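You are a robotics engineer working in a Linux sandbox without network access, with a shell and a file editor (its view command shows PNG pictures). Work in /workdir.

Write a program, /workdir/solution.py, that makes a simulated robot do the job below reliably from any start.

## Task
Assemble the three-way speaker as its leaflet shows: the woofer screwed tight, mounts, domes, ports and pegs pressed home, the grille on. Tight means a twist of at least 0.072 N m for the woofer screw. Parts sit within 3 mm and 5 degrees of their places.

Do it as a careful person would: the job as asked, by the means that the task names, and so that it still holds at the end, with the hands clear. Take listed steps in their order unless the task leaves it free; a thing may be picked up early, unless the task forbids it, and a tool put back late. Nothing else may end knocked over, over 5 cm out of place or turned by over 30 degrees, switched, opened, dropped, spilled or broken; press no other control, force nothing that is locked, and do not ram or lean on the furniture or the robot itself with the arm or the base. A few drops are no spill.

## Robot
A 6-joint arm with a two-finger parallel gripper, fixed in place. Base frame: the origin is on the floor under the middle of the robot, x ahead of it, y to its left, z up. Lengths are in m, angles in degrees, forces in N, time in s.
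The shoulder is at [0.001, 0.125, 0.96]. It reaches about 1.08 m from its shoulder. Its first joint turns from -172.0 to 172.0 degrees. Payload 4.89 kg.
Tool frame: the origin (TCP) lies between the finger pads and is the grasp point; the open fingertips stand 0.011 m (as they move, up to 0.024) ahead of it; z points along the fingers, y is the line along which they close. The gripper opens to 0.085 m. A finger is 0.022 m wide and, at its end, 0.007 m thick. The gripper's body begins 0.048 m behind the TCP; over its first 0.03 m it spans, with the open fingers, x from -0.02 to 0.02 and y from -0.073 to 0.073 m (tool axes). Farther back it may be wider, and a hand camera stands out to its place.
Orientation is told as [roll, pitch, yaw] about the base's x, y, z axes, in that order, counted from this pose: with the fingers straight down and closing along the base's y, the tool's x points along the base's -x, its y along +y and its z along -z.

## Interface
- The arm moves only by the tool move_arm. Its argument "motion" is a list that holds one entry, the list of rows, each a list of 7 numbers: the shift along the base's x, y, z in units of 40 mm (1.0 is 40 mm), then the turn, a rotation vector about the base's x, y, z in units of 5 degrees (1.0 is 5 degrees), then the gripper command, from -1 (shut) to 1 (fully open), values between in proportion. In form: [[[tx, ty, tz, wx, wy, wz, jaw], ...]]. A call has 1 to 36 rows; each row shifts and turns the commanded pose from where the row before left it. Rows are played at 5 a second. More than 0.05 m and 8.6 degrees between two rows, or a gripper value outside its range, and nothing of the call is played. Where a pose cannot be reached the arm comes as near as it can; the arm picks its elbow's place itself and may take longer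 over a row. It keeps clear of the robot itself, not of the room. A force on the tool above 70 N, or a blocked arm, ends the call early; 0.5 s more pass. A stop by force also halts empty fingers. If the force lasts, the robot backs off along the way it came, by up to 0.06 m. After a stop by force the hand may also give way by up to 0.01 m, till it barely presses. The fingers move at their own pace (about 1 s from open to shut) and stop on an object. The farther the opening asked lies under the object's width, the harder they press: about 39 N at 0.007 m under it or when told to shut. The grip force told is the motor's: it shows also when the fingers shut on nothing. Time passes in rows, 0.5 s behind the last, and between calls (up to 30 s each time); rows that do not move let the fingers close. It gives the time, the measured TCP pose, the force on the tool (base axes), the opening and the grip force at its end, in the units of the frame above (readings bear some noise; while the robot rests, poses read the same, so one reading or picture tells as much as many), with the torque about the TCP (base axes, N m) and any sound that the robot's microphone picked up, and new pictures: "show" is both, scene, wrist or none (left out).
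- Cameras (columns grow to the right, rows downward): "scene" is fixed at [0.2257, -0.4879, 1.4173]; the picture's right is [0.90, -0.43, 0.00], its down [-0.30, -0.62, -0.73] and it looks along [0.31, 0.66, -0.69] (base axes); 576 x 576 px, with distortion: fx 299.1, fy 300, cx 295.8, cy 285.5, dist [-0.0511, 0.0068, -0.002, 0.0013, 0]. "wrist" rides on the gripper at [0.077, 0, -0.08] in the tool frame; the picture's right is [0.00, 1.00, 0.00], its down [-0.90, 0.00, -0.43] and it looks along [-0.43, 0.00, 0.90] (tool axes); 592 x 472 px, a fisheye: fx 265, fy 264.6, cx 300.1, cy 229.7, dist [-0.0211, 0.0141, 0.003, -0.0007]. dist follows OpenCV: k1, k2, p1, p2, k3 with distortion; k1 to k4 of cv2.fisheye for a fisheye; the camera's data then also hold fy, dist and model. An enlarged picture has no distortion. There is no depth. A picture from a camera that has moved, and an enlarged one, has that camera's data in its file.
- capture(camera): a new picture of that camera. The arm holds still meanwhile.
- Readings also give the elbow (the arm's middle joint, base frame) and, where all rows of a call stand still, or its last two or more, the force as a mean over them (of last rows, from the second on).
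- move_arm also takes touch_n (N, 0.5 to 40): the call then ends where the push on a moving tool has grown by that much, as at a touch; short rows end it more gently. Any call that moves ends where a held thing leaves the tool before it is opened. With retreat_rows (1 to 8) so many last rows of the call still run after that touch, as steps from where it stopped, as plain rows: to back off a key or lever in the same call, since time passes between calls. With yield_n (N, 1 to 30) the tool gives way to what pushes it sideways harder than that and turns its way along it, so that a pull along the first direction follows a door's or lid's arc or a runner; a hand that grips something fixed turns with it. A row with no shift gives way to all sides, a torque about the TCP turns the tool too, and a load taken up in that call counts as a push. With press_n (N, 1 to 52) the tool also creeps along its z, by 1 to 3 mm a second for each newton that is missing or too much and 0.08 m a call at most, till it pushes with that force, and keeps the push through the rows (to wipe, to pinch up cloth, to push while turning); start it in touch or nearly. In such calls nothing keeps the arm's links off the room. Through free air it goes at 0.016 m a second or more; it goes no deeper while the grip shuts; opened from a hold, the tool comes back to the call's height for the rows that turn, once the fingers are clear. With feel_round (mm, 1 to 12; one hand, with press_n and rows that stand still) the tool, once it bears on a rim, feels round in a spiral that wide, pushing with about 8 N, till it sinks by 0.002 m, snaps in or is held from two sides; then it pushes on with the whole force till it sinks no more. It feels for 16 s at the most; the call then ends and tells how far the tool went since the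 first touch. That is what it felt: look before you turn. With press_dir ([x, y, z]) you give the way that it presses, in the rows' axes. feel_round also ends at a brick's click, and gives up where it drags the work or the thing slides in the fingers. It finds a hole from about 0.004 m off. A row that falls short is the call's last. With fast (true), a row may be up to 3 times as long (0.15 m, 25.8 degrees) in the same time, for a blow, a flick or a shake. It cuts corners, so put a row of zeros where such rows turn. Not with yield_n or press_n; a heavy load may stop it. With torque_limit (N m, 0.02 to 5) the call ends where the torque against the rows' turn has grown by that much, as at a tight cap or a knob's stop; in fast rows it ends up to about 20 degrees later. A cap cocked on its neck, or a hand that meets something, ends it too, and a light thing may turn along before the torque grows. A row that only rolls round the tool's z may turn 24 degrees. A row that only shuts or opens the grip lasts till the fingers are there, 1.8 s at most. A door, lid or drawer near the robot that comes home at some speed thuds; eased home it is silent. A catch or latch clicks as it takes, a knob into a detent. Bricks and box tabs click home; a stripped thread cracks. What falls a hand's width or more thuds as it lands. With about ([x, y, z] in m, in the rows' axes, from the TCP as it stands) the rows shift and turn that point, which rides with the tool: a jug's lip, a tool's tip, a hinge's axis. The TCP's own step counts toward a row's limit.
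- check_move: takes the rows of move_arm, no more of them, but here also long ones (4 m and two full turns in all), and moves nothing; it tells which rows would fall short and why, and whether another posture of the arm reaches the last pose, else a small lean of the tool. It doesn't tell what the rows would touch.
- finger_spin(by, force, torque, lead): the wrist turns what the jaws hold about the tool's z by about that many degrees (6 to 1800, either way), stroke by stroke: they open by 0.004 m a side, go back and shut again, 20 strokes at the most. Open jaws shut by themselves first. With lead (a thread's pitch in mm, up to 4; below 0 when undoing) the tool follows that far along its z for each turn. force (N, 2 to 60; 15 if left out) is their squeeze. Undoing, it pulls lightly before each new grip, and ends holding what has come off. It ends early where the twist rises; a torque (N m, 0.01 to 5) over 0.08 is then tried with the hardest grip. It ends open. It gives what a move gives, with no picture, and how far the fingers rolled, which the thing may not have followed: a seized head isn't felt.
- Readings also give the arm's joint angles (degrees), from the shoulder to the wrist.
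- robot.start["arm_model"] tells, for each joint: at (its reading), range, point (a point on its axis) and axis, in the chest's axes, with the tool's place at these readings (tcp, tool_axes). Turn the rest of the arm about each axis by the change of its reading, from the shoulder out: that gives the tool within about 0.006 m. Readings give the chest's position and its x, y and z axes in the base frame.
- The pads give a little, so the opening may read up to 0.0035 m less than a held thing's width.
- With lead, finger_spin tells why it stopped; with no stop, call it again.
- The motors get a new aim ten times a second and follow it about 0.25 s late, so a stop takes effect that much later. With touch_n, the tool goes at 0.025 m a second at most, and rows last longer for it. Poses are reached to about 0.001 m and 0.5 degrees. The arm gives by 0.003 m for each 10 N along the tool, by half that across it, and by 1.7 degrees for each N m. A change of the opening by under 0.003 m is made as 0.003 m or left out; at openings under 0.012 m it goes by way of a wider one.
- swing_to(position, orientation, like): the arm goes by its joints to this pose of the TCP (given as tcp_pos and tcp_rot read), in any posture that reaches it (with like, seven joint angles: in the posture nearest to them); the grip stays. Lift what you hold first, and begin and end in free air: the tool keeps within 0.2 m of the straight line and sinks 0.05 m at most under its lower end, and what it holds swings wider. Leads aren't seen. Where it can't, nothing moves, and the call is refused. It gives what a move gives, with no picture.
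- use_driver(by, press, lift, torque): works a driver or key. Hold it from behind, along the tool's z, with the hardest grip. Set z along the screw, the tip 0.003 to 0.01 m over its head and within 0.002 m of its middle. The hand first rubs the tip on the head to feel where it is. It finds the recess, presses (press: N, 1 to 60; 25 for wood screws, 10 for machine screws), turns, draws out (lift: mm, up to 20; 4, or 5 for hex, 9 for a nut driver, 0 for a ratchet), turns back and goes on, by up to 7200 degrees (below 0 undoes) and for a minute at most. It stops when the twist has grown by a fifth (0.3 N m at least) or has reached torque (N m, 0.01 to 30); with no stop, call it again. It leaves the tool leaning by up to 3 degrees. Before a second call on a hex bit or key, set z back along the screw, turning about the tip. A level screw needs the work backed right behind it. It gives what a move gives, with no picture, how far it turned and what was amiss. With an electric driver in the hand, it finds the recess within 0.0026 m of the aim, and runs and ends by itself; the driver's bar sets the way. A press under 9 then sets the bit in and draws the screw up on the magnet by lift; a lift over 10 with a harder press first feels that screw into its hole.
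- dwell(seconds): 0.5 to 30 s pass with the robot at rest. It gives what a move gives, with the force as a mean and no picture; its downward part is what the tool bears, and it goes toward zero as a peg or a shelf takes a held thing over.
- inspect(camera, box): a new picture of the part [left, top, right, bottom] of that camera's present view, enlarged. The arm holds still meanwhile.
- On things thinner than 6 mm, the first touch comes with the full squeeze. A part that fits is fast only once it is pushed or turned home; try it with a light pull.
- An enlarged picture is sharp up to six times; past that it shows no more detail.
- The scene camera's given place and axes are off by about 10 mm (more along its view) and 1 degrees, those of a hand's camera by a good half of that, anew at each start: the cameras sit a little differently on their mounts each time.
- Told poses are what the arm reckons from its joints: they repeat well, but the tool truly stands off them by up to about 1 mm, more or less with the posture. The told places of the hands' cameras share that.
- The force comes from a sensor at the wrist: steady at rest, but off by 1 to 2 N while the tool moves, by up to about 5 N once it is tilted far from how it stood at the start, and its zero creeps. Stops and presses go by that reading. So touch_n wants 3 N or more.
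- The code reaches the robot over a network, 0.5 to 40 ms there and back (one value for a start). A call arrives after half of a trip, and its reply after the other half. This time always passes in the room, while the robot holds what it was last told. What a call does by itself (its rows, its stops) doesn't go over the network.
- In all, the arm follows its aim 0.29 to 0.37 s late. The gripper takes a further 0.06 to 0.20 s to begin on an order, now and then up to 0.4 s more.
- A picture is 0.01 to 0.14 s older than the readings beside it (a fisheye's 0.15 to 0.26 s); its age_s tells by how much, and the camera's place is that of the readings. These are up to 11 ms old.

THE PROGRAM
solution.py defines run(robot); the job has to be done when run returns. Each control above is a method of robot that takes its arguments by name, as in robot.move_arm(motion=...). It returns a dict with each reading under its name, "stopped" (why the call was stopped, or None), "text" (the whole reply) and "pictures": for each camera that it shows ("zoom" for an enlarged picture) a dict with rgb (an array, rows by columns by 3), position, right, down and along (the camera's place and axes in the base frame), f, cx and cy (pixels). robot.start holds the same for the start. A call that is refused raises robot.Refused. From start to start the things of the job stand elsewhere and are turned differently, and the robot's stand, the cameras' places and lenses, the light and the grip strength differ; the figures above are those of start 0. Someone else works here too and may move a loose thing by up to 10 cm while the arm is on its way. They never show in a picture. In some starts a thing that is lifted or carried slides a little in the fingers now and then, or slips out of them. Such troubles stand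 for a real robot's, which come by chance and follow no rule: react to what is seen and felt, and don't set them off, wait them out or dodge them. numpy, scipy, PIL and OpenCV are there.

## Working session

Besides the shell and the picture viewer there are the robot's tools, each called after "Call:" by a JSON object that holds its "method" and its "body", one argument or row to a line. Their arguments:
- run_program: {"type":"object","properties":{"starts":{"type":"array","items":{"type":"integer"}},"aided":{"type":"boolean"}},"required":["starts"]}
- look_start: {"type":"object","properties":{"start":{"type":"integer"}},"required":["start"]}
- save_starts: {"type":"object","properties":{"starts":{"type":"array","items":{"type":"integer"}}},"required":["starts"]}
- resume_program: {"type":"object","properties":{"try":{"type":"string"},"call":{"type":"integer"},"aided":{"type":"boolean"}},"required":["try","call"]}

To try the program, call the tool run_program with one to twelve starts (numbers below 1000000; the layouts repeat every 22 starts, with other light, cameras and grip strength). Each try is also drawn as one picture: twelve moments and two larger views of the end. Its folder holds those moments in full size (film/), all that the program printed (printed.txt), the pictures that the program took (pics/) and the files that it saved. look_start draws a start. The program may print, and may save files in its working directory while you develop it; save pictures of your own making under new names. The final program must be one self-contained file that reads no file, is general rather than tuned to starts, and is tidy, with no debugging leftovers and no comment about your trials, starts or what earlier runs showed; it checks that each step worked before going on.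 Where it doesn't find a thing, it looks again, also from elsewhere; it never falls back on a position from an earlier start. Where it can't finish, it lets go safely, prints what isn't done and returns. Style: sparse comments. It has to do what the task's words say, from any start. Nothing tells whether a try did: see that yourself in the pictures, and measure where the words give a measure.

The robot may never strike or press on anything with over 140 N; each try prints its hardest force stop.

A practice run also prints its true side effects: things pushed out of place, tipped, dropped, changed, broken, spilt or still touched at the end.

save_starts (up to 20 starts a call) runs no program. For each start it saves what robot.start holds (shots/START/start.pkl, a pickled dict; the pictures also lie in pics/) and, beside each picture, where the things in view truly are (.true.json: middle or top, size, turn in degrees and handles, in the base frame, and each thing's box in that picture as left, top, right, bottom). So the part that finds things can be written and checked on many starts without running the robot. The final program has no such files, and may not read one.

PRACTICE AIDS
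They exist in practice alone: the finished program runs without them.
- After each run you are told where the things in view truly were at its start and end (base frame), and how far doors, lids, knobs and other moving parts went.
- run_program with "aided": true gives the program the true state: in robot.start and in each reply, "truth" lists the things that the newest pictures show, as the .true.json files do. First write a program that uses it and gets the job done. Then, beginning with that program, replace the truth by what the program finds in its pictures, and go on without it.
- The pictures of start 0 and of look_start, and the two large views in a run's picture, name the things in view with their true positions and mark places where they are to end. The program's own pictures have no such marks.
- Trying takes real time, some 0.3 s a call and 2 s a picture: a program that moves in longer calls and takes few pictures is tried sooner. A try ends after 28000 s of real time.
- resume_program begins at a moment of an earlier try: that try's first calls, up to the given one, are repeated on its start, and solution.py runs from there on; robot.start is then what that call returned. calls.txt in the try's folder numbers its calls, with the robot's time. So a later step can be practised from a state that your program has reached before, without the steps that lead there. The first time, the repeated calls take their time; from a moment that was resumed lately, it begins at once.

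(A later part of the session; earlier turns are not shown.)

```bash
cd /workdir && cat src/f_bench.py
```

```text
# ---------------------------------------------------------------- what is on the bench

def grid(xs, ys, zs):
    return np.stack(np.meshgrid(xs, ys, zs, indexing="ij"), -1)


@cache
def templates(kind, rest):
    """The cell size, the height of the outline, and (yaw, kernel) of a kind seen from above."""
    shape, T = kind.shape, kind.rests[rest]
    lying = abs(T[2, 2]) < 0.7
    cell, margin = np.clip(shape.radius / 12, 0.001, 0.004), max(0.003, 0.1 * min(shape.width, 0.1))
    span = np.arange(-int((shape.radius + margin) / cell), int((shape.radius + margin) / cell) + 1) * cell
    skin, middle = apply(T, shape.skin), apply(T, shape.middle)
    spread = norm(skin[:, :2] - middle[:2])
    height = middle[2] if lying else skin[spread > 0.85 * spread.max(), 2].max()
    period, steps = (2 * math.pi, 20) if lying else (2 * math.pi / max(shape.symmetry, 1), 1)
    if shape.symmetry:
        steps = int(period * shape.radius / 0.018) + 1
    levels = np.linspace(0, 2 * middle[2], 13) if isinstance(shape, Lathe) else [height - 0.001]
    points, kernels = grid(span, span, levels), []
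    for yaw in np.arange(steps) * period / steps:
        distance = shape.distance(apply(inverse(spun(yaw) @ shifted(T, -level(middle))), points)).min(-1)
        inside, around = distance <= 0.0002, (distance > cell / 2) & (distance < margin + cell / 2)
        kernels.append((yaw, (inside / inside.sum() - around / around.sum()).astype(np.float32)))
    return cell, height, kernels


def landing(eye, points, height):
    """Where the lines of sight through these points meet a level plane."""
    return eye + (points - eye) * ((eye[2] - height) / np.maximum(eye[2] - points[..., 2:], 1e-6))


def sightings(kind, rest, view, support, overhang=None):
    """(pose, score) of the places where a picture looks like this kind resting on the support."""
    cell, height, kernels = templates(kind, rest)
    below = view.eye[2] - support(view.eye[None])[0]
    middle = view.eye + view.camera[:3, 2] * below / max(-view.camera[2, 2], 0.4)
    extent = min(400 * view.pixel_size(middle), 0.8)
    span = np.linspace(-extent, extent, 40)
    coarse = grid(middle[0] + span, middle[1] + span, middle[2:]).reshape(-1, 3)
    coarse = coarse[view.sees(coarse)]
    if not len(coarse):
        return []
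    low, high = coarse.min(0) - kind.shape.radius, coarse.max(0) + kind.shape.radius
    spots = grid(np.arange(low[0], high[0], cell), np.arange(low[1], high[1], cell), [0.0])[:, :, 0]
    spots[..., 2] = support(spots)
    image = view.shows(kind.colour, spots + UP * height)
    if image.sum() < 0.3 * (kernels[0][1] > 0).sum():
        return []
    floor = image * overhang(view, spots + UP * height) if overhang else 0 * image
    scores = np.array([cv2.filter2D(image - floor, -1, kernel, borderType=cv2.BORDER_CONSTANT)
                       + (0.55 * cv2.filter2D(floor, -1, np.maximum(kernel, 0)) if floor.any() else 0)
                       for _, kernel in kernels])
    best, which = scores.max(0), scores.argmax(0)
    peaks = np.argwhere((best > 0.3) & (best >= ndimage.maximum_filter(best, len(kernels[0][1]) // 3 | 1)))
    T = shifted(kind.rests[rest], -level(apply(kind.rests[rest], kind.shape.middle)))
    return [(spun(kernels[which[i, j]][0], spots[i, j]) @ T, best[i, j]) for i, j in peaks]


def cabinet_poses(view):
    """(pose, quality) of what may be the cabinet, at whatever height the bench is, best first."""
    seen = [entry for height in np.arange(0.6, 0.9, 0.03)
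            for entry in sightings(CABINET, 0, view, lambda spots: np.full(spots.shape[:-1], height))]
    fits = [fit(CABINET.shape, T @ spun(half_turn), [view], on_plane(0.01, 0.05, 0.02))
            for T, _ in sorted(seen, key=second, reverse=True)[:8] for half_turn in (0, math.pi)]
    return sorted(fits, key=second, reverse=True)


def share_of(material, points, views):
    return float(np.median([view.shows(material, points).sum() / max(view.sees(points).sum(), 1) for view in views]))


def match_colour(thing, views, twists):
    """The pose near the thing's own at which the most of it has its colour in all the pictures."""
    arms, random = thing.skin[::len(thing.skin) // 80 + 1] - thing.centre, np.random.default_rng(0)
    states = np.zeros((1, len(twists)))
    for scatter in (1, 0.5, 0.25, 0.12):
        states = np.repeat(states, 600 // len(states), 0)
        states = states + scatter * random.normal(size=states.shape)
        moves = states @ twists
        points = apply(pose(turn(moves[:, 3:]), thing.centre + moves[:, :3]), arms)
        score = sum(np.where(view.sees(points), view.shows(thing.kind.colour, points), 0.7).mean(1) for view in views)
        states = states[np.argsort(0.004 * dot(states, states) - score)[:15]]
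    return twisted(thing.T, states[0] @ twists, thing.centre)


class Bench:
    """The bench top, the things on it that are recognised, and the space that the others may fill."""
    CELL, SPAN, TALLEST = 0.006, 0.78, 0.33
    ORIGIN = vec(-SPAN, -0.06, 0)

    def __init__(self, cabinet, base, views):
        self.cabinet, self.things, self.base, self.top = cabinet, [cabinet], base, cabinet.T[2, 3]
        span = np.arange(-0.9, 0.9, 0.01)
        spots = grid(cabinet.T[0, 3] + span, cabinet.T[1, 3] + span, [self.top])[:, :, 0]
        votes = sum(view.shows("mat", spots) for view in views)
        labels, _ = ndimage.label(ndimage.binary_opening(votes > 1.5, np.ones((3, 3))))
        mat = spots[labels == np.bincount(labels[labels > 0]).argmax()]
        corners = cv2.boxPoints(cv2.minAreaRect(mat[:, :2].astype(np.float32)))
        along = max(corners[1] - corners[0], corners[2] - corners[1], key=norm)
        back = unit(vec(-along[1], along[0], 0))
        back *= np.sign(back @ (cabinet.centre - base))
        front, rear = np.percentile((mat - cabinet.T[:3, 3]) @ back, [0.1, 99.9])
        self.frame = pose(axes(UP, np.cross(back, UP)), cabinet.T[:3, 3] + back * front)
        self.depth = rear - front
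        size = vec(self.SPAN, self.depth + 0.03, self.TALLEST + 0.06) - self.ORIGIN
        self.filled, self.field = np.zeros(np.ceil(size / self.CELL).astype(int), bool), None
        self.refuted = []

    def centres(self, cells):
        """The places of cells of the clutter's grid, given by their flat indices."""
        return apply(self.frame, self.ORIGIN + self.CELL * np.column_stack(np.unravel_index(cells, self.filled.shape)))

    def move_cabinet(self, T):
        change = T @ inverse(self.cabinet.T)
        for thing in self.things:
            if thing.seat is not None or thing is self.cabinet:
                thing.T = change @ thing.T

    def holds(self, points, margin=0.0):
        local = apply(inverse(self.frame), points)
        return (local[..., 1] > margin) & (local[..., 1] < self.depth - margin) & (np.abs(local[..., 0]) < self.SPAN)

    def overhang(self, view, points):
        """Which of the points are seen against the floor."""
        return apply(inverse(self.frame), landing(view.eye, points, self.top))[..., 1] < 0.003

    def spots(self, pitch, margin=0.0):
        """A grid over the bench top."""
        local = grid(np.arange(-self.SPAN, self.SPAN, pitch), np.arange(margin, self.depth - margin, pitch), [0.0])
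        return apply(self.frame, local.reshape(-1, 3))

    def tiles(self):
        """The middles of patches that together cover the bench round the cabinet, in an order to visit them."""
        spots = self.spots(0.01)
        spots = spots[(norm(spots - self.cabinet.centre) < 0.6) & (norm(level(spots - self.base)) < 1.08)]
        tiles, _ = kmeans2(spots, len(spots) // 500 + 1, 30, minit="++", seed=1)
        bearings = wrap(azimuth(tiles - self.base) - azimuth(self.cabinet.centre - self.base))
        return list(tiles[np.argsort(np.where(norm(level(tiles - self.base)) > 0.8, bearings, 9 - bearings))])

    def seated(self, kind):
        return [thing for thing in self.things if thing.kind is kind and thing.seat is not None]

    def loose(self, kind):
        return [thing for thing in self.things if thing.kind is kind and thing.seat is None]

    def board_under(self, points, skip=None):
        """The height of the bench, or of the board, under these points."""
        heights = np.full(points.shape[:-1], self.top)
        for thing in self.things:
            if isinstance(thing.kind.shape, Board) and thing is not skip:
                x, y, _ = np.moveaxis(np.abs(apply(inverse(thing.T), points)), -1, 0)
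                over = (x < thing.kind.shape.half[0]) & (y < thing.kind.shape.half[1])
                heights[over] = np.maximum(heights[over], thing.T[2, 3] + thing.kind.shape.height)
        return heights

    def look_through(self, view, points, *images):
        """Which points are seen against the bench, which against the bare mat, and the images' values there."""
        mat = cv2.erode((view.colour("mat") > 127).astype(np.uint8), np.ones((2, 2), np.uint8))
        layers = np.dstack([view.clear, mat, *images]).astype(np.float32)
        clear, mat, *values = lookup(layers, np.round(view.project(points))).T
        behind, seen = landing(view.eye, points, self.top), (clear > 0) & (points[:, 2] < view.eye[2])
        told = seen & (apply(inverse(self.frame), behind)[:, 1] > 0.015)
        return told, seen & (mat > 0) & self.holds(behind, -0.02), *values

    def carve(self, views):
        """Keeps as clutter the space through which no picture shows the mat or a recognised thing."""
        filled = np.zeros_like(self.filled)
        filled[..., :round(self.TALLEST / self.CELL)] = True
        balance = np.zeros(filled.shape, np.int8)
        for view in views:
            known = np.zeros(view.clear.shape, np.float32)
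            for thing in sorted(self.things, key=lambda thing: thing.centre[2]):
                if view.sees(thing.skin).any():
                    view.cover(known, thing.skin, float(thing.skin[:, 2].max()))
            known = cv2.dilate(known, np.ones((5, 5), np.uint8))
            for cells in np.array_split(np.flatnonzero(filled), filled.sum() // 100000 + 1):
                points = self.centres(cells)
                told, empty, height = self.look_through(view, points, known)
                balance.flat[cells] += np.where(height > 0, -1 * (points[:, 2] > height), 1).astype(np.int8) * told
                filled.flat[cells] = ~empty
        filled &= balance >= 2
        footprint = ndimage.binary_opening(filled[..., 1:3].all(-1), np.ones((2, 2)))
        labels, _ = ndimage.label(filled & ndimage.binary_dilation(footprint)[..., None])
        self.filled = (labels > 0) & np.isin(labels, labels[footprint, 1])
        self.measure_clutter()

    def trim(self, view):
        """Drops the clutter through which a picture shows the mat."""
        self.filled[self.filled.copy()] = ~self.look_through(view, self.centres(np.flatnonzero(self.filled)))[1]
        self.measure_clutter()

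    def unclutter(self, things):
        """Drops the small heaps of clutter that have turned out to be these things."""
        labels, _ = ndimage.label(self.filled)
        spots = self.centres(np.flatnonzero(self.filled))
        away = np.min([norm(level(spots - thing.centre)) - thing.kind.shape.radius for thing in things], 0)
        self.filled &= np.isin(labels, labels[self.filled][away > 0.03])
        self.measure_clutter()

    def measure_clutter(self):
        """Works out the distance to the clutter, and to the wall behind the bench, for every cell."""
        self.filled[:, int((self.depth - self.ORIGIN[1]) / self.CELL) + 1:] = True
        self.field = ((ndimage.distance_transform_edt(~self.filled) - 0.5) * self.CELL).astype(np.float32)

    def clearance(self, points, radii, skip=(), cap=0.02):
        """For each row of balls, the least gap to the clutter and the things; the bench top is left out."""
        index = (apply(inverse(self.frame), points).reshape(-1, 3) - self.ORIGIN) / self.CELL
        gaps = ndimage.map_coordinates(self.field, index.T, order=1, mode="nearest")
        radii = np.broadcast_to(radii, points.shape[:-1]).ravel()
        gaps = np.minimum(gaps + np.maximum(-index[:, 1], 0) * self.CELL - radii, cap)
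        flat = points.reshape(-1, 3)
        low = np.flatnonzero(flat[:, 2] - radii < self.top + 0.14)
        spots, reach = flat[low].astype(np.float32), (radii[low] + cap).astype(np.float32)
        for thing in self.things:
            if thing not in skip:
                offsets = spots - thing.centre.astype(np.float32)
                near = low[np.einsum("ij,ij->i", offsets, offsets) < (reach + thing.kind.shape.radius) ** 2]
                gaps[near] = np.minimum(gaps[near], thing.distance(flat[near]) - radii[near])
        return gaps.reshape(points.shape[:-1]).min(-1)

    def best_views(self, thing, views, count=3):
        others = [other for other in self.things if other is not thing]
        probes = thing.skin[::max(len(thing.kind.shape.skin) // 24, 1)]
        ranked = []
        for view in views:
            shown = view.sees(probes)
            for other in others if shown.any() else ():
                shown &= other.unhidden(probes + UP * 0.002, view.eye)
            if shown.mean() > 0.4:
                ranked.append((view.pixel_size(thing.centre) / shown.mean() ** 2, len(ranked), view))
        return [view for cost, _, view in sorted(ranked)[:count] if cost < 3 * min(ranked)[0]]

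    def neighbours(self, thing, margin=0.0):
        return [other for other in self.things if other is not thing
                and norm(other.centre - thing.centre) < other.kind.shape.radius + thing.kind.shape.radius + margin]

    def perched(self, thing):
        return thing.lying and self.board_under(thing.skin, thing).max() > self.top + 0.005

    def refit(self, thing, views, slide, spin, afresh=False):
        """Fits a resting thing to the pictures; gives its pose and the share of its outline that was found."""
        shape, starts = thing.kind.shape, [thing.T]
        twists = on_plane(slide, spin if thing.lying or shape.symmetry else 1e-6, 1e-6)
        wider = on_plane(0.15 * shape.radius, 0.15, 1e-6)
        ray, across = unit(views[0].eye - thing.centre), unit(np.cross(UP, thing.T[:3, 2]))
        if self.perched(thing):
            twists = np.vstack([twists, freedoms([ray * 0.0015], [across * 0.08])])
            wider = np.vstack([wider, freedoms([ray * 0.008], [across * 0.25])])
        if afresh and thing.lying:
            starts.append(match_colour(thing, views, wider))
            if self.perched(thing):
                flat = align(thing.T[:3, 2], level(thing.T[:3, 2]) + UP * thing.kind.rests[0][2, 2])
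                low = landing(views[0].eye, thing.centre, self.top + apply(thing.kind.rests[0], shape.middle)[2])
                starts.append(shifted(swivelled(thing.T, flat, thing.centre), low - thing.centre))
            starts += [swivelled(T, turn(math.pi * unit(UP - T[:3, 2] * T[2, 2])), apply(T, shape.middle)) for T in starts]
        T, quality = max((fit(shape, T, views, twists, self.neighbours(thing, 0.06)) for T in starts), key=second)
        sunk = max(self.top - apply(T, shape.skin)[:, 2].min(), 0)
        return shifted(T, ray * sunk / max(ray[2], 0.5)), quality

    def footing(self, thing, views):
        """How much of what surrounds a thing is the mat or a board."""
        around = thing.centre + 1.15 * thing.kind.shape.radius * heading(np.arange(0, 6.28, 0.2))
        on_board = np.mean(self.board_under(around, thing) > self.top + 0.005)
        return max(share_of("mat", around, views), on_board * self.perched(thing))

    def overlaps(self, thing):
        return any((other.distance(thing.skin) < -0.002).mean() > 0.12 or norm(other.centre - thing.centre) < 0.006
                   for other in self.neighbours(thing))

    def in_line(self, thing, view):
        """Whether a picture shows a known thing of the same kind just there."""
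        ray = unit(thing.centre - view.eye)
        return any(norm(np.cross(other.centre - view.eye, ray)) < 0.4 * thing.kind.shape.radius
                   for other in self.things if other.kind is thing.kind)

    def missing(self, kind):
        return kind.count - sum(thing.kind is kind for thing in self.things)

    def matches(self, kind, rest, views):
        """(thing, score) for the likeliest places of a kind in the pictures."""
        small, radius = kind.shape.width < 0.03, kind.shape.radius
        seen = [(T, score, view) for view in views if (view.fisheye is None) == small
                for T, score in sightings(kind, rest, view, self.board_under, self.overhang)]
        least_quality, least_footing = (0.18, 0.55) if kind is SCREW else (0.42, 0.1)
        tried, budget = [centre for other, centre in self.refuted if other is kind], 2 * self.missing(kind) + 5
        for T, score, view in sorted(seen, key=second, reverse=True):
            thing = Thing(kind, T)
            if (any(norm(thing.centre - centre) < 0.7 * radius for centre in tried) or not self.holds(thing.centre, -0.01)
                    or self.footing(thing, [view]) < least_footing or self.overlaps(thing)):
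                continue
            thing.views = [view] + [other for other in self.best_views(thing, views) if other is not view][:2]
            slide, spin = 0.0008 + 0.03 * radius, min(0.1, 0.005 / radius)
            thing.T, quality = self.refit(thing, thing.views, slide, spin)
            if thing.lying and quality > 0.12 and share_of(kind.colour, thing.skin, thing.views) > 0.2:
                thing.T, quality = self.refit(thing, thing.views, slide, spin, afresh=True)
            footing, remote = self.footing(thing, thing.views), max(norm(thing.centre - self.cabinet.centre) - 0.5, 0)
            likeness = share_of(kind.colour, thing.skin, thing.views)
            DEBUG.detail(kind.name, thing.centre, round(score, 2), round(quality, 2), round(footing, 2), round(likeness, 2))
            if quality > least_quality and footing > least_footing and likeness > 0.3 and not self.in_line(thing, view):
                yield thing, score + quality - (1 - footing) * (kind is SCREW) - 2 * remote
            tried.append(thing.centre)
            budget -= 1
            if not budget:
                return

    def detect(self, kinds, views, rest=0):
        """Adds the best matches of these kinds to the things, as far as any are missing."""
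        found = [entry for kind in kinds if self.missing(kind) and rest < len(kind.rests)
                 for entry in self.matches(kind, rest, views)]
        for thing, _ in sorted(found, key=second, reverse=True):
            if self.missing(thing.kind) and not self.overlaps(thing):
                self.things.append(thing)
```

```bash
cd /workdir && cat src/g_plan.py src/h_drive.py
```

```text
# ---------------------------------------------------------------- planning

HOVER = 0.06
STEEPEST = 68 * DEGREE
SPINS = np.arange(24) * 15 * DEGREE
# Spots on the pads, in mm from their side and from their tip, and the cost of so small a bite.
BITES = {11: 0, 7: 0.08, 4.5: 0.25, 3.7: 0.4, 3: 0.55, 2.4: 0.9}
USUAL_SPOTS = [(11, bite) for bite in (11, 7, 4.5, 3.7, 3)] + [(bite, bite) for bite in (7, 4.5, 3)]
ALL_SPOTS = list(product((11, 7, 4.5, 3, 2.4), (7, 4.5, 3.7, 3, 2.4)))


@dataclass(eq=False)
class Grasp:
    G: np.ndarray               # the tool's pose in the thing's frame
    width: float
    opening: float
    cost: float


def pad_on(point, rotation, opening, across=0.0, depth=0.0):
    """The tool pose that has a spot of the pads, counted from the middle of their tips, at this point."""
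    return pose(rotation, point - rotation @ vec(across, 0, fingertip(opening) - depth))


def tilted(angle):
    """The hand leaning by this angle; its camera is on the lower side where the angle is positive."""
    return turn(vec(0, -angle, 0)) @ FINGERS_DOWN


def lowest_point(tool, opening):
    points, radii = hand_balls(opening)
    return (apply(tool, points)[..., 2] - radii).min(-1)


def way_out(tools):
    """The steepest way up that lies in the plane of the pads."""
    closing = tools[..., :3, 1]
    return unit(UP - closing * closing[..., 2:])


def symmetries(shape):
    return spun(np.arange(shape.symmetry) * 2 * math.pi / shape.symmetry if shape.symmetry else SPINS)


def endwise_holds(kind):
    """(point, width, rotation, cost, contacts) for taking a lying part by its two ends, also somewhat askew."""
    shape = kind.shape
    for side, skew, tilt in product((90, -90), (0, 9, -9, 17, -17, 26, -26), np.arange(-7, 8) * 7.5):
        rotation = kind.rests[0][:3, :3].T @ turn(UP * (side + skew) * DEGREE) @ tilted(tilt * DEGREE)
        closing = rotation[:, 1]
        low, high = (sign * (shape.profile @ (norm(closing[:2]), sign * closing[2])).max() / 1000 for sign in (-1, 1))
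        point = shape.middle + closing * ((low + high) / 2 - shape.middle @ closing)
        ends = shape.middle + np.outer((-1, 1), kind.rests[0][0, :3] * shape.height / 2)
        yield point, round(float(high - low), 4), rotation, 0.4 + 0.02 * abs(skew), ends


@cache
def grasps(kind, awkward=False):
    """Grasps that suit the fitting of a part, or awkward ones that will do to fetch it out of a corner."""
    shape, turned = kind.shape, isinstance(kind.shape, Lathe)
    tilts = np.arange(-21, 22) * 7.5 * DEGREE if turned else np.arange(-7, 8) * 6 * DEGREE
    twirls = SPINS[:6] if shape.symmetry == 4 else [0.0]
    grips = [*kind.grips, *kind.spare_grips] if awkward else kind.grips
    holds = [(UP * height, width, turn(UP * twirl) @ tilted(tilt), 0.3 * (tilt < -0.2), [UP * height])
             for (height, width), tilt, twirl in product(grips, tilts, twirls)]
    if awkward and turned and shape.height > shape.width:
        holds += endwise_holds(kind)
    spots = sorted({(side * (11 - edge), depth, BITES[edge] + BITES[depth])
                    for (edge, depth), side in product(ALL_SPOTS if awkward else USUAL_SPOTS, (1, -1))})
    found = []
    for (point, width, rotation, cost, contacts), (slack, slack_cost) in product(holds, ((0.011, 0), (0.005, 0.7))):
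        opening = round(width + slack, 4)
        Gs = np.array([pad_on(point, rotation, width, across / 1000, depth / 1000) for across, depth, _ in spots])
        shut, spread = ((shape.distance(apply(Gs, points)) - radii).min(1)
                        for points, radii in map(hand_balls, (width, opening)))
        x, _, z = np.moveaxis(apply(inverse(Gs), contacts), -1, 0)
        bite = np.minimum(PAD_WIDTH / 2 - np.abs(x), fingertip(width) - z).min(1)
        found += [Grasp(G, width, opening, cost + slack_cost + spot[2])
                  for G, spot, free in zip(Gs, spots, (spread > 0.0012) & (shut > -0.0008) & (bite > 0.001)) if free]
    return found


def blindness(grasp):
    """The cost of a grasp with which the camera sees the part's hole too nearly edge on."""
    eye = (grasp.G @ CAMERA_MOUNT)[:3, 3]
    return 3 * ramp(angle_between(eye, UP), 66 * DEGREE, 86 * DEGREE)


class Planner:
    def __init__(self, kinematics, bench):
        self.kinematics, self.bench = kinematics, bench

    def gaps(self, tools, joints, opening, skip=(), load=None, cap=0.01):
        """For each tool pose, how near the hand, its load and the wrist come to anything but the bench top."""
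        points, radii = hand_balls(opening)
        if load is not None:
            points, radii = np.vstack([points, load]), np.r_[radii, np.zeros(len(load))]
        points = np.concatenate([apply(tools, points), self.kinematics.balls(joints)], 1)
        radii = np.r_[radii, self.kinematics.BALL_RADII]
        return self.bench.clearance(points, radii, skip, cap), (points[..., 2] - radii).min(1) - self.bench.top

    def prices(self, tools, openings, skip=(), touching=False, rise=HOVER):
        """The cost of working at each tool pose with the fingers at these openings; infinite where it can't be."""
        shape, tools = tools.shape[:-2], tools.reshape(-1, 4, 4)
        costs = np.full(len(tools), np.inf)
        lean = angle_between(tools[:, :3, 2], -UP)
        joints, ok = self.kinematics.solve(tools)
        ok &= (lean < STEEPEST) & self.kinematics.solve(shifted(tools, rise * way_out(tools)))[1]
        floor = -0.0003 if touching else 0.001
        ok[ok] = lowest_point(tools[ok], min(openings)) > self.bench.top + floor
        costs[ok] = (0.5 * (lean / (45 * DEGREE)) ** 2 + 0.6 * ramp(joints[:, 2], 35 * DEGREE, 14 * DEGREE)
                     + 2 * np.abs(tools[:, 2, 1]))[ok]
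        for opening in sorted(openings, reverse=True):
            for part in np.array_split(np.flatnonzero(ok), ok.sum() // 1500 + 1) if ok.any() else ():
                around, above = self.gaps(tools[part], joints[part], opening, skip, cap=0.006)
                ok[part] = (around > 0.0004) & (above > floor)
                costs[part] += (0.6 * ramp(around, 0.006, 0.0004) + 0.6 * ramp(around, 0.0018, 0.0004)
                                + 0.2 * ramp(above, 0.003, 0.001) * (not touching))
        return np.where(ok, costs, np.inf).reshape(shape)

    def table(self, options, poses, thing, rise=HOVER):
        """Prices for each of these grasps with the thing at each of these poses."""
        costs = np.full((len(options), len(poses)), np.inf)
        for openings in {(grasp.width, grasp.opening) for grasp in options}:
            rows = [k for k, grasp in enumerate(options) if (grasp.width, grasp.opening) == openings]
            tools = poses @ np.array([options[k].G for k in rows])[:, None]
            costs[rows] = self.prices(tools, openings, [thing], thing.kind is SCREW, rise)
        return costs

    def effort(self, A, tools):
        travel = np.abs(self.kinematics.solve(tools)[0] - self.kinematics.solve(A)[0])
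        return 0.08 * travel.max(-1) + 0.02 * travel.sum(-1)

    def picks(self, thing, here, awkward=False):
        """(grasp, cost, the thing's pose as the grasp has it) for every way of taking a thing, cheapest first."""
        options, T = grasps(thing.kind, awkward), thing.T
        if thing.lying:
            T = pose(axes(T[:3, 2], -UP), T[:3, 3])
        poses = T @ symmetries(thing.kind.shape)
        costs = self.table(options, poses, thing) + self.effort(here, poses @ np.array([g.G for g in options])[:, None])
        found = [(grasp, row.min() + grasp.cost, poses[row.argmin()]) for grasp, row in zip(options, costs)]
        return sorted((entry for entry in found if np.isfinite(entry[1])), key=second)

    def seatings(self, kind, seat):
        """The poses in which a part may be let go over its seat, and the cost of each."""
        poses = [self.bench.cabinet.T @ pose(position=seat + UP * rise) @ symmetries(kind.shape) for rise in kind.release]
        return np.concatenate(poses), np.repeat(0.8 * np.arange(len(poses)), len(poses[0]))

    def transfer(self, thing, picks, targets, target_costs):
        """The cheapest (pick, cost, target) that takes a thing to one of the target poses, or None."""
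        best = None
        for first in range(0, len(picks), 40):
            batch = picks[first:first + 40]
            if best and batch[0][1] > best[1]:
                break
            costs = self.table([pick[0] for pick in batch], targets, thing, thing.kind.travel + 0.02) + target_costs
            for (grasp, cost, start), row in zip(batch, costs):
                if np.isfinite(row.min()):
                    row = row + cost + self.effort(start @ grasp.G, targets @ grasp.G)
                    if not best or row.min() < best[1]:
                        best = (grasp, cost, start), row.min(), targets[row.argmin()]
        return best

    def parking(self, thing, count=6):
        """Free places on the bench, within easy reach and not far from the thing."""
        bench, radius = self.bench, thing.kind.shape.radius
        spots = bench.spots(0.02, radius + 0.02)
        room = bench.clearance(spots[:, None] + UP * 0.012, radius, [thing], cap=0.08)
        costs = (-25 * room + 2 * norm(spots - thing.centre) + 3 * norm(spots - bench.cabinet.centre)
                 + 4 * np.abs(norm(level(spots - bench.base)) - 0.66))
        costs[(room < 0.012) | (norm(level(spots - thing.centre)) < 0.03)] = np.inf
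        while count and np.isfinite(costs.min()):
            spot, count = spots[costs.argmin()], count - 1
            costs[norm(spots - spot) < 0.07] = np.inf
            yield spot

    def restings(self, kind, spot):
        """Poses in which a part can be put down at a spot, its top toward the robot first."""
        toward = azimuth(self.bench.base - spot)
        for rest in kind.rests[:1 if kind.rests[0][2, 2] < 0.7 else 2]:
            rest = shifted(rest, -level(apply(rest, kind.shape.middle)))
            for yaw in (0, 45, -45, 90, -90) if kind.shape.symmetry or rest[2, 2] < 0.7 else (0,):
                yield spun(toward + yaw * DEGREE, spot + UP * 0.0005) @ rest

    def direct(self, thing, seat, here):
        picks = [(grasp, cost + blindness(grasp), T) for grasp, cost, T in self.picks(thing, here)]
        return self.transfer(thing, sorted(picks, key=second), *self.seatings(thing.kind, seat))

    def relay(self, thing, picks, seat=None):
        """A transfer to a free place; with a seat, its cost includes that of going on from there to the seat."""
        plans, before = [], thing.T
        for spot in self.parking(thing) if picks else ():
            for T in self.restings(thing.kind, spot):
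                poses = T @ symmetries(thing.kind.shape)
                plan = self.transfer(thing, picks[:40], poses, np.zeros(len(poses)))
                if plan and seat is None:
                    return plan
                if plan:
                    thing.T = T
                    onward, thing.T = self.direct(thing, seat, plan[2] @ plan[0][0].G), before
                    plans += [(plan[0], 0.5 * plan[1] + onward[1], plan[2])] if onward else []
            if len(plans) > 3:
                break
        return min(plans, key=second, default=None)

    def course(self, thing, seat, here, patience):
        """The next transfer for a thing and whether it leads to the seat; a relay has to save more than `patience`."""
        plan = self.direct(thing, seat, here)
        if plan and plan[1] < 2.5 + patience:
            return plan, True
        picks = self.picks(thing, here)
        if not picks or picks[0][1] > 1.5:
            picks = self.picks(thing, here, awkward=True)
        relay = self.relay(thing, picks, seat)
        return (plan, True) if plan and (not relay or plan[1] < relay[1] + patience) else (relay, False)

    def shove(self, thing, here):
        """The tool poses between which the shut fingers push a thing out into the open."""
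        bench, options = self.bench, []
        G = np.array([pad_on(np.zeros(3), tilted(tilt), 0.0, across)
                      for tilt, across in product(vec(0, 12, -12, 20, -20, 30, -30) * DEGREE, vec(0, 4, -4, 7, -7) / 1000)])
        heights = bench.top + 0.0012 - lowest_point(G, 0.0)
        G = shifted(G, UP * heights[:, None])[heights < min(thing.centre[2], bench.top + 0.007) - 0.0005]
        for yaw, length in product(np.arange(120) * 3 * DEGREE, (0.025, 0.045, 0.065)):
            way = heading(yaw + math.pi / 2)
            track = thing.skin + way * np.linspace(0.005, length, 6)[:, None, None]
            room = bench.clearance(track, 0.0, [thing], cap=0.025)
            if room.min() > -0.0005 and bench.holds(track[-1], 0.02).all():
                rear = ((thing.centre - thing.skin) @ way).max() + 0.014
                stops = level(thing.centre) + way * np.linspace(-rear - 0.005, length - rear, 4)[:, None]
                tools = spun(yaw, stops)[:, None] @ G
                costs = self.prices(tools, [0.0], [thing]).max(0) + self.effort(here, tools[0]) - 200 * room[-1]
                costs += 10 * length + 20 * max(norm(level(stops[-1] - bench.base)) - 0.85, 0)
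                options.append((tools[[0, -1], costs.argmin()], costs.min()))
        options = sorted((option for option in options if np.isfinite(option[1])), key=second)
        if not options:
            raise Trouble(f"the {thing.kind.name} cannot be got at")
        return next((tools for tools, _ in options[:60:4] if self.frees(thing, tools)), options[0][0])

    def frees(self, thing, tools):
        """Whether a thing can be taken once it has been pushed from one tool pose to the other."""
        before, push = thing.T, (tools[1] - tools[0])[:3, 3]
        thing.T = shifted(before, push - 0.005 * unit(push))
        picks, thing.T = self.picks(thing, tools[1], awkward=True), before
        return bool(picks) and picks[0][1] < 2.2

    def viewpoint(self, target, distance, here, opening, skip=(), load=None, unlike=None):
        """A tool pose from which the camera has a clear view of the target."""
        rays = np.array([UP * math.cos(tilt) + heading(bearing) * math.sin(tilt)
                         for tilt, bearing in product(vec(8, 22, 36, 50) * DEGREE, SPINS[::2])])
        sight = target + rays[:, None] * np.linspace(0.03, distance, 14)[:, None]
        costs = 1.5 * angle_between(rays, UP) + 3 * (self.bench.clearance(sight, 0.004, skip) < 0)
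        if unlike is not None:
            costs += 2.5 * ramp(angle_between(rays, unlike - target), 35 * DEGREE, 15 * DEGREE)
        cameras = pose(axes(-rays[:, None], heading(SPINS[::2])), (target + rays * distance)[:, None])
        tools = (cameras @ inverse(CAMERA_MOUNT)).reshape(-1, 4, 4)
        joints, ok = self.kinematics.solve(tools)
        ok &= np.minimum(*self.gaps(tools, joints, opening, skip, load, cap=0.03)) > 0.02
        costs = np.where(ok, np.repeat(costs, cameras.shape[1]) + 2 * self.effort(here, tools), np.inf)
        if not ok.any():
            raise Trouble("no place to look from")
        return tools[costs.argmin()]

    def route(self, A, B, opening, skip=(), load=None, upright=None):
        """The tool's poses, row by row, on a free way from A to B; `upright` is a tool axis to keep near plumb."""
        def raised(T, height, pull):
            return shifted(T, UP * max(height - T[2, 3], 0) + pull * unit(level(self.bench.base - T[:3, 3])))

        def least_gaps(tools):
            return np.minimum(*self.gaps(tools, self.kinematics.solve(tools)[0], opening, skip, load, cap=0.035))

        heights = self.bench.top + vec(0.1, 0.14, 0.18, 0.23, 0.29, 0.36, 0.44)
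        ways = [[A, B]] + [[A, raised(A, h, 0), raised(B, h, 0), B] for h in heights]
        ways += [[A, raised(A, min(h, A[2, 3] + 0.04), 0), raised(A, h, pull), raised(B, h, pull),
                  raised(B, min(h, B[2, 3] + 0.04), 0), B] for pull, h in product((0.06, 0.14, 0.25), heights)]
        ends, judged = least_gaps(np.array([A, B])), []
        for way in ways:
            path = self.kinematics.path(way)
            gaps = least_gaps(path)
            away = [norm(path[:, :3, 3] - T[:3, 3]) + 0.1 * gap(path, T)[1] for T in (A, B)]
            near_ends = np.minimum(*(end - 0.3 * abs(end) - 0.001 + 0.2 * run for end, run in zip(ends, away)))
            margin = np.where(gaps >= near_ends, 0.03, gaps).min()
            if upright is not None and angle_between(path[:, :3, :3] @ upright, UP).max() > 25 * DEGREE:
                margin = min(margin, 0.006)
            if margin > 0.022:
                return path
            judged.append((path, margin))
        path, margin = max(judged, key=second)
        if margin < 0.004:
            raise Trouble("no free way")
        return path

    def bearing(self, frames, opening, here, skip=(), frame_costs=0.0):
        """The tool pose in which the fingertips bear on the origin of one of these level frames."""
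        G = np.array([pad_on(np.zeros(3), tilted(tilt), opening, np.sign(tilt) * PAD_WIDTH / 2)
                      for tilt in vec(0, 12, -12, 22, -22, 32, -32, 42, -42) * DEGREE])
        tools = frames @ G[:, None]
        costs = (self.prices(shifted(tools, UP * 0.003), [opening], skip, rise=0.035) + self.effort(here, tools)
                 + 3 * angle_between(tools[..., :3, 2], -UP) + frame_costs)
        if not np.isfinite(costs.min()):
            raise Trouble("the fingertips cannot be brought to bear")
        return tools.reshape(-1, 4, 4)[costs.argmin()]

    def stroke(self, screw, foot, opening):
        """The tool pose, fingertips at a screw's foot, from which it turns the farthest clockwise, and how far."""
        yaws, options = -np.arange(48) * 7.5 * DEGREE, []
        for tilt in vec(0, 6, -6, 10, -10, 14, -14, 19, -19, 24, -24) * DEGREE:
            G = pad_on(np.zeros(3), tilted(tilt), opening, np.sign(tilt) * (PAD_WIDTH / 2 - 0.0025))
            tools = spun(yaws, foot - UP * lowest_point(G, opening)) @ G
            free = np.isfinite(self.prices(shifted(tools, UP * 0.0025), [opening], [screw], rise=0.025))
            runs = [np.argmin(np.r_[np.roll(free, -first), False]) for first in range(len(free))]
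            sweep = (max(runs) - 1) * 7.5 * DEGREE
            options.append(((tools[np.argmax(runs)], sweep), min(sweep, 2.0) - 2.5 * abs(tilt) - 9 * (sweep < 0.5)))
        (tool, sweep), _ = max(options, key=second)
        if sweep < 0.5:
            raise Trouble("the screw cannot be reached to turn it")
        return tool, sweep


# ---------------------------------------------------------------- driving the arm

def straight(A, B, step=0.045):
    shift, angle = gap(A, B)
    count = max(math.ceil(max(shift / step, angle / (8 * DEGREE))), 1)
    return list(between(A, B, np.arange(1, count + 1) / count))


class Arm:
    def __init__(self, robot):
        self.robot, self.kinematics = robot, Kinematics(robot.start)
        self.lens, self.opening = Lens(mat_tint([robot.start["pictures"]["wrist"]])), MAX_OPENING
        self.biases = [np.zeros(3)]
        self.read(robot.start)
        self.fisheye = self.view(robot.start["pictures"]["wrist"])
        self.aim = self.T

    def read(self, reply):
        self.reply, self.width = reply, round(float(np.clip(reply["grip_width"], 0, MAX_OPENING)), 4)
        rotation = Rotation.from_euler("xyz", reply["tcp_rot"], degrees=True).as_matrix() @ FINGERS_DOWN
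        self.T = pose(rotation, reply["tcp_pos"] + np.median(self.biases[-25:], 0))

    def view(self, picture):
        view = View(picture, self.lens)
        hide_hand(view, self.width)
        self.T = view.told @ inverse(CAMERA_MOUNT)
        self.biases.append(self.T[:3, 3] - self.reply["tcp_pos"])
        DEBUG.keep(picture, self)
        return view

    def wide(self):
        return self.view(self.robot.capture(camera="wrist")["pictures"]["wrist"])

    def zoom(self, point, radius):
        self.fisheye.told = self.T @ CAMERA_MOUNT
        rim = self.fisheye.project(point + radius * heading(np.arange(4) * math.pi / 2) @ self.fisheye.told[:3, :3].T)
        size = vec(*self.fisheye.clear.shape[::-1]) - 1
        low = np.clip(rim.min(0), 0, size - 40)
        box = np.r_[low, np.clip(rim.max(0), low + 40, size)]
        return self.view(self.robot.inspect(camera="wrist", box=box.round().astype(int).tolist())["pictures"]["zoom"])

    def move(self, poses, **guards):
        """Plays a row for each pose; gives the reason for a stop."""
        for first in range(0, len(poses), 36):
            chain = np.array([self.aim, *poses[first:first + 36]])
            turns = rotvec_of(chain[1:, :3, :3] @ np.swapaxes(chain[:-1, :3, :3], 1, 2))
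            jaws = np.full(len(turns), np.clip(2 * self.opening / MAX_OPENING - 1, -1, 1))
            rows = np.column_stack([np.diff(chain[:, :3, 3], axis=0) / 0.04, turns / (5 * DEGREE), jaws])
            self.read(self.robot.move_arm(motion=[rows.round(5).tolist()], **guards))
            DEBUG.move(self, chain, guards)
            # Rows go on from the arm's own aim, about which its true pose scatters; a stop resets that aim.
            shift, angle = gap(self.T, chain[-1])
            astray = self.reply["stopped"] or shift > 0.0013 or angle > DEGREE
            self.aim = self.T if astray else between(chain[-1], self.T, 0.3 * (np.abs(rows[:, :6]).max() > 1e-4))
            if self.reply["stopped"]:
                break
        return self.reply["stopped"]

    def glide(self, poses):
        """Moves through free air and comes to rest."""
        for _ in range(4):
            stop = self.move([*poses, poses[-1], poses[-1]])
            # Open fingers that have only borne on a part are also told that it has left them.
            if stop and not ("left the tool" in stop and self.opening > 0):
                raise Trouble(stop.split(";")[0])
            shifts, angles = gap(np.array(poses), self.T)
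            if not stop and shifts[-1] < 0.003:
                return
            nearest = (shifts + 0.1 * angles).argmin()
            poses = [*straight(self.aim, poses[nearest]), *poses[nearest + 1:]]
        self.kinematics.refused.append(self.kinematics.solve(poses[-1])[0])
        raise Trouble("the arm fell short")

    def settle(self, B, weights, tolerance):
        """Aims at B again until the tool is that near, along the axes that count."""
        for _ in range(4):
            if norm((self.T - B)[:3, 3] * weights) > tolerance:
                self.move([B])

    def shift(self, offset):
        self.glide(straight(self.aim, shifted(self.aim, offset)))

    def lower(self, B, force, way=UP, gently=(0.006, 0.0)):
        """Comes down to B along `way`, gently between two heights over it; gives the distance left at a touch."""
        height = max((self.aim - B)[:3, 3] @ way, 0.001)
        above, high, low = (shifted(B, way * rise) for rise in np.clip((height, *gently), 0, height))
        poses = straight(self.aim, above) + straight(above, high, 0.02) + straight(high, low, 0.0015)
        stop = self.move([*poses, *straight(low, B, 0.02)], touch_n=force)
        return max((self.T - B)[:3, 3] @ way, 1e-6) if stop else 0.0

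    def feel(self, force):
        """Feels round for the hole that the held part bears on the rim of, and follows it down."""
        self.move([self.aim] * 5, press_n=force, press_dir=[0, 0, -1], feel_round=3)

    def push(self, force):
        """Presses straight down; tells whether something snapped home."""
        self.move([self.aim] * 7, press_n=force, press_dir=[0, 0, -1])
        DEBUG("push", self.reply.get("heard"), self.width, self.reply["ft_force"])
        return "snap" in str(self.reply.get("heard"))

    def grip(self, opening):
        if abs(opening - self.opening) > 0.001:
            self.opening = opening
            self.move([self.aim])


class Ratchet:
    """Turns a screw with the fingertips, stroke by stroke, just clear of the face that its head closes on."""
    OPENING, LEAD, CLEARANCE, STEP = 0.016, 0.0008, 0.0004, 23 * DEGREE

    def __init__(self, arm, start, foot):
        self.arm, self.start, self.foot = arm, start, foot
        self.angle = 0.0

    def poses(self, first, last, step, rise):
        turns = turn(np.outer(np.linspace(first, last, math.ceil(abs(last - first) / step) + 1), -UP))
        return shifted(swivelled(self.start, turns, self.foot), UP * rise)

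    def stroke(self, angle, torque, step=STEP):
        """Takes a new grip and turns, drawn down by the thread; tells whether the screw withstood that torque."""
        arm, rise = self.arm, self.CLEARANCE + self.LEAD * angle / (2 * math.pi)
        back, forth = self.poses(self.angle, 0, self.STEP, rise), self.poses(0, angle, step, rise)
        arm.opening = self.OPENING
        arm.move([arm.aim, *back], fast=True)
        arm.settle(forth[0], UP, 0.00026)
        arm.opening = 0.0
        stop = arm.move(forth @ inverse(forth[0]) @ arm.aim, torque_limit=torque, fast=True)
        turned = -azimuth((arm.T[:3, :3] @ self.start[:3, :3].T)[:, 0])
        self.angle = max((turned + 0.1) % (2 * math.pi) - 0.1, 0.0)
        arm.aim = arm.aim if stop else shifted(forth[-1], -UP * self.LEAD * angle / (2 * math.pi))
        DEBUG("stroke", round(self.angle / DEGREE), "of", round(angle / DEGREE), torque, stop and stop[:40], arm.width, "clear", (arm.T[2, 3] - self.start[2, 3]) * 1000, "M", arm.reply["moment"], "F", arm.reply["ft_force"], arm.reply.get("heard"))
        return "torque" in str(stop) and self.gripping and arm.T[2, 3] > self.start[2, 3] + 0.0001

    @property
    def gripping(self):
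        return abs(self.arm.width - SCREW.shape.width) < 0.002

    def tighten(self, sweep):
        """Runs the screw in and turns it hard; tells whether it then stands the twist that counts as tight."""
        short, slowly = min(sweep, 36 * DEGREE), 4 * DEGREE
        for _ in range(math.ceil(8 * 2 * math.pi / sweep)):
            if not self.stroke(sweep, 0.07) and self.gripping:
                continue
            if self.stroke(short, 0.08, slowly):
                self.stroke(short, 0.115, slowly)
                if self.stroke(short, 0.08, slowly):
                    return True
            if not self.gripping:
                break
        return False
```

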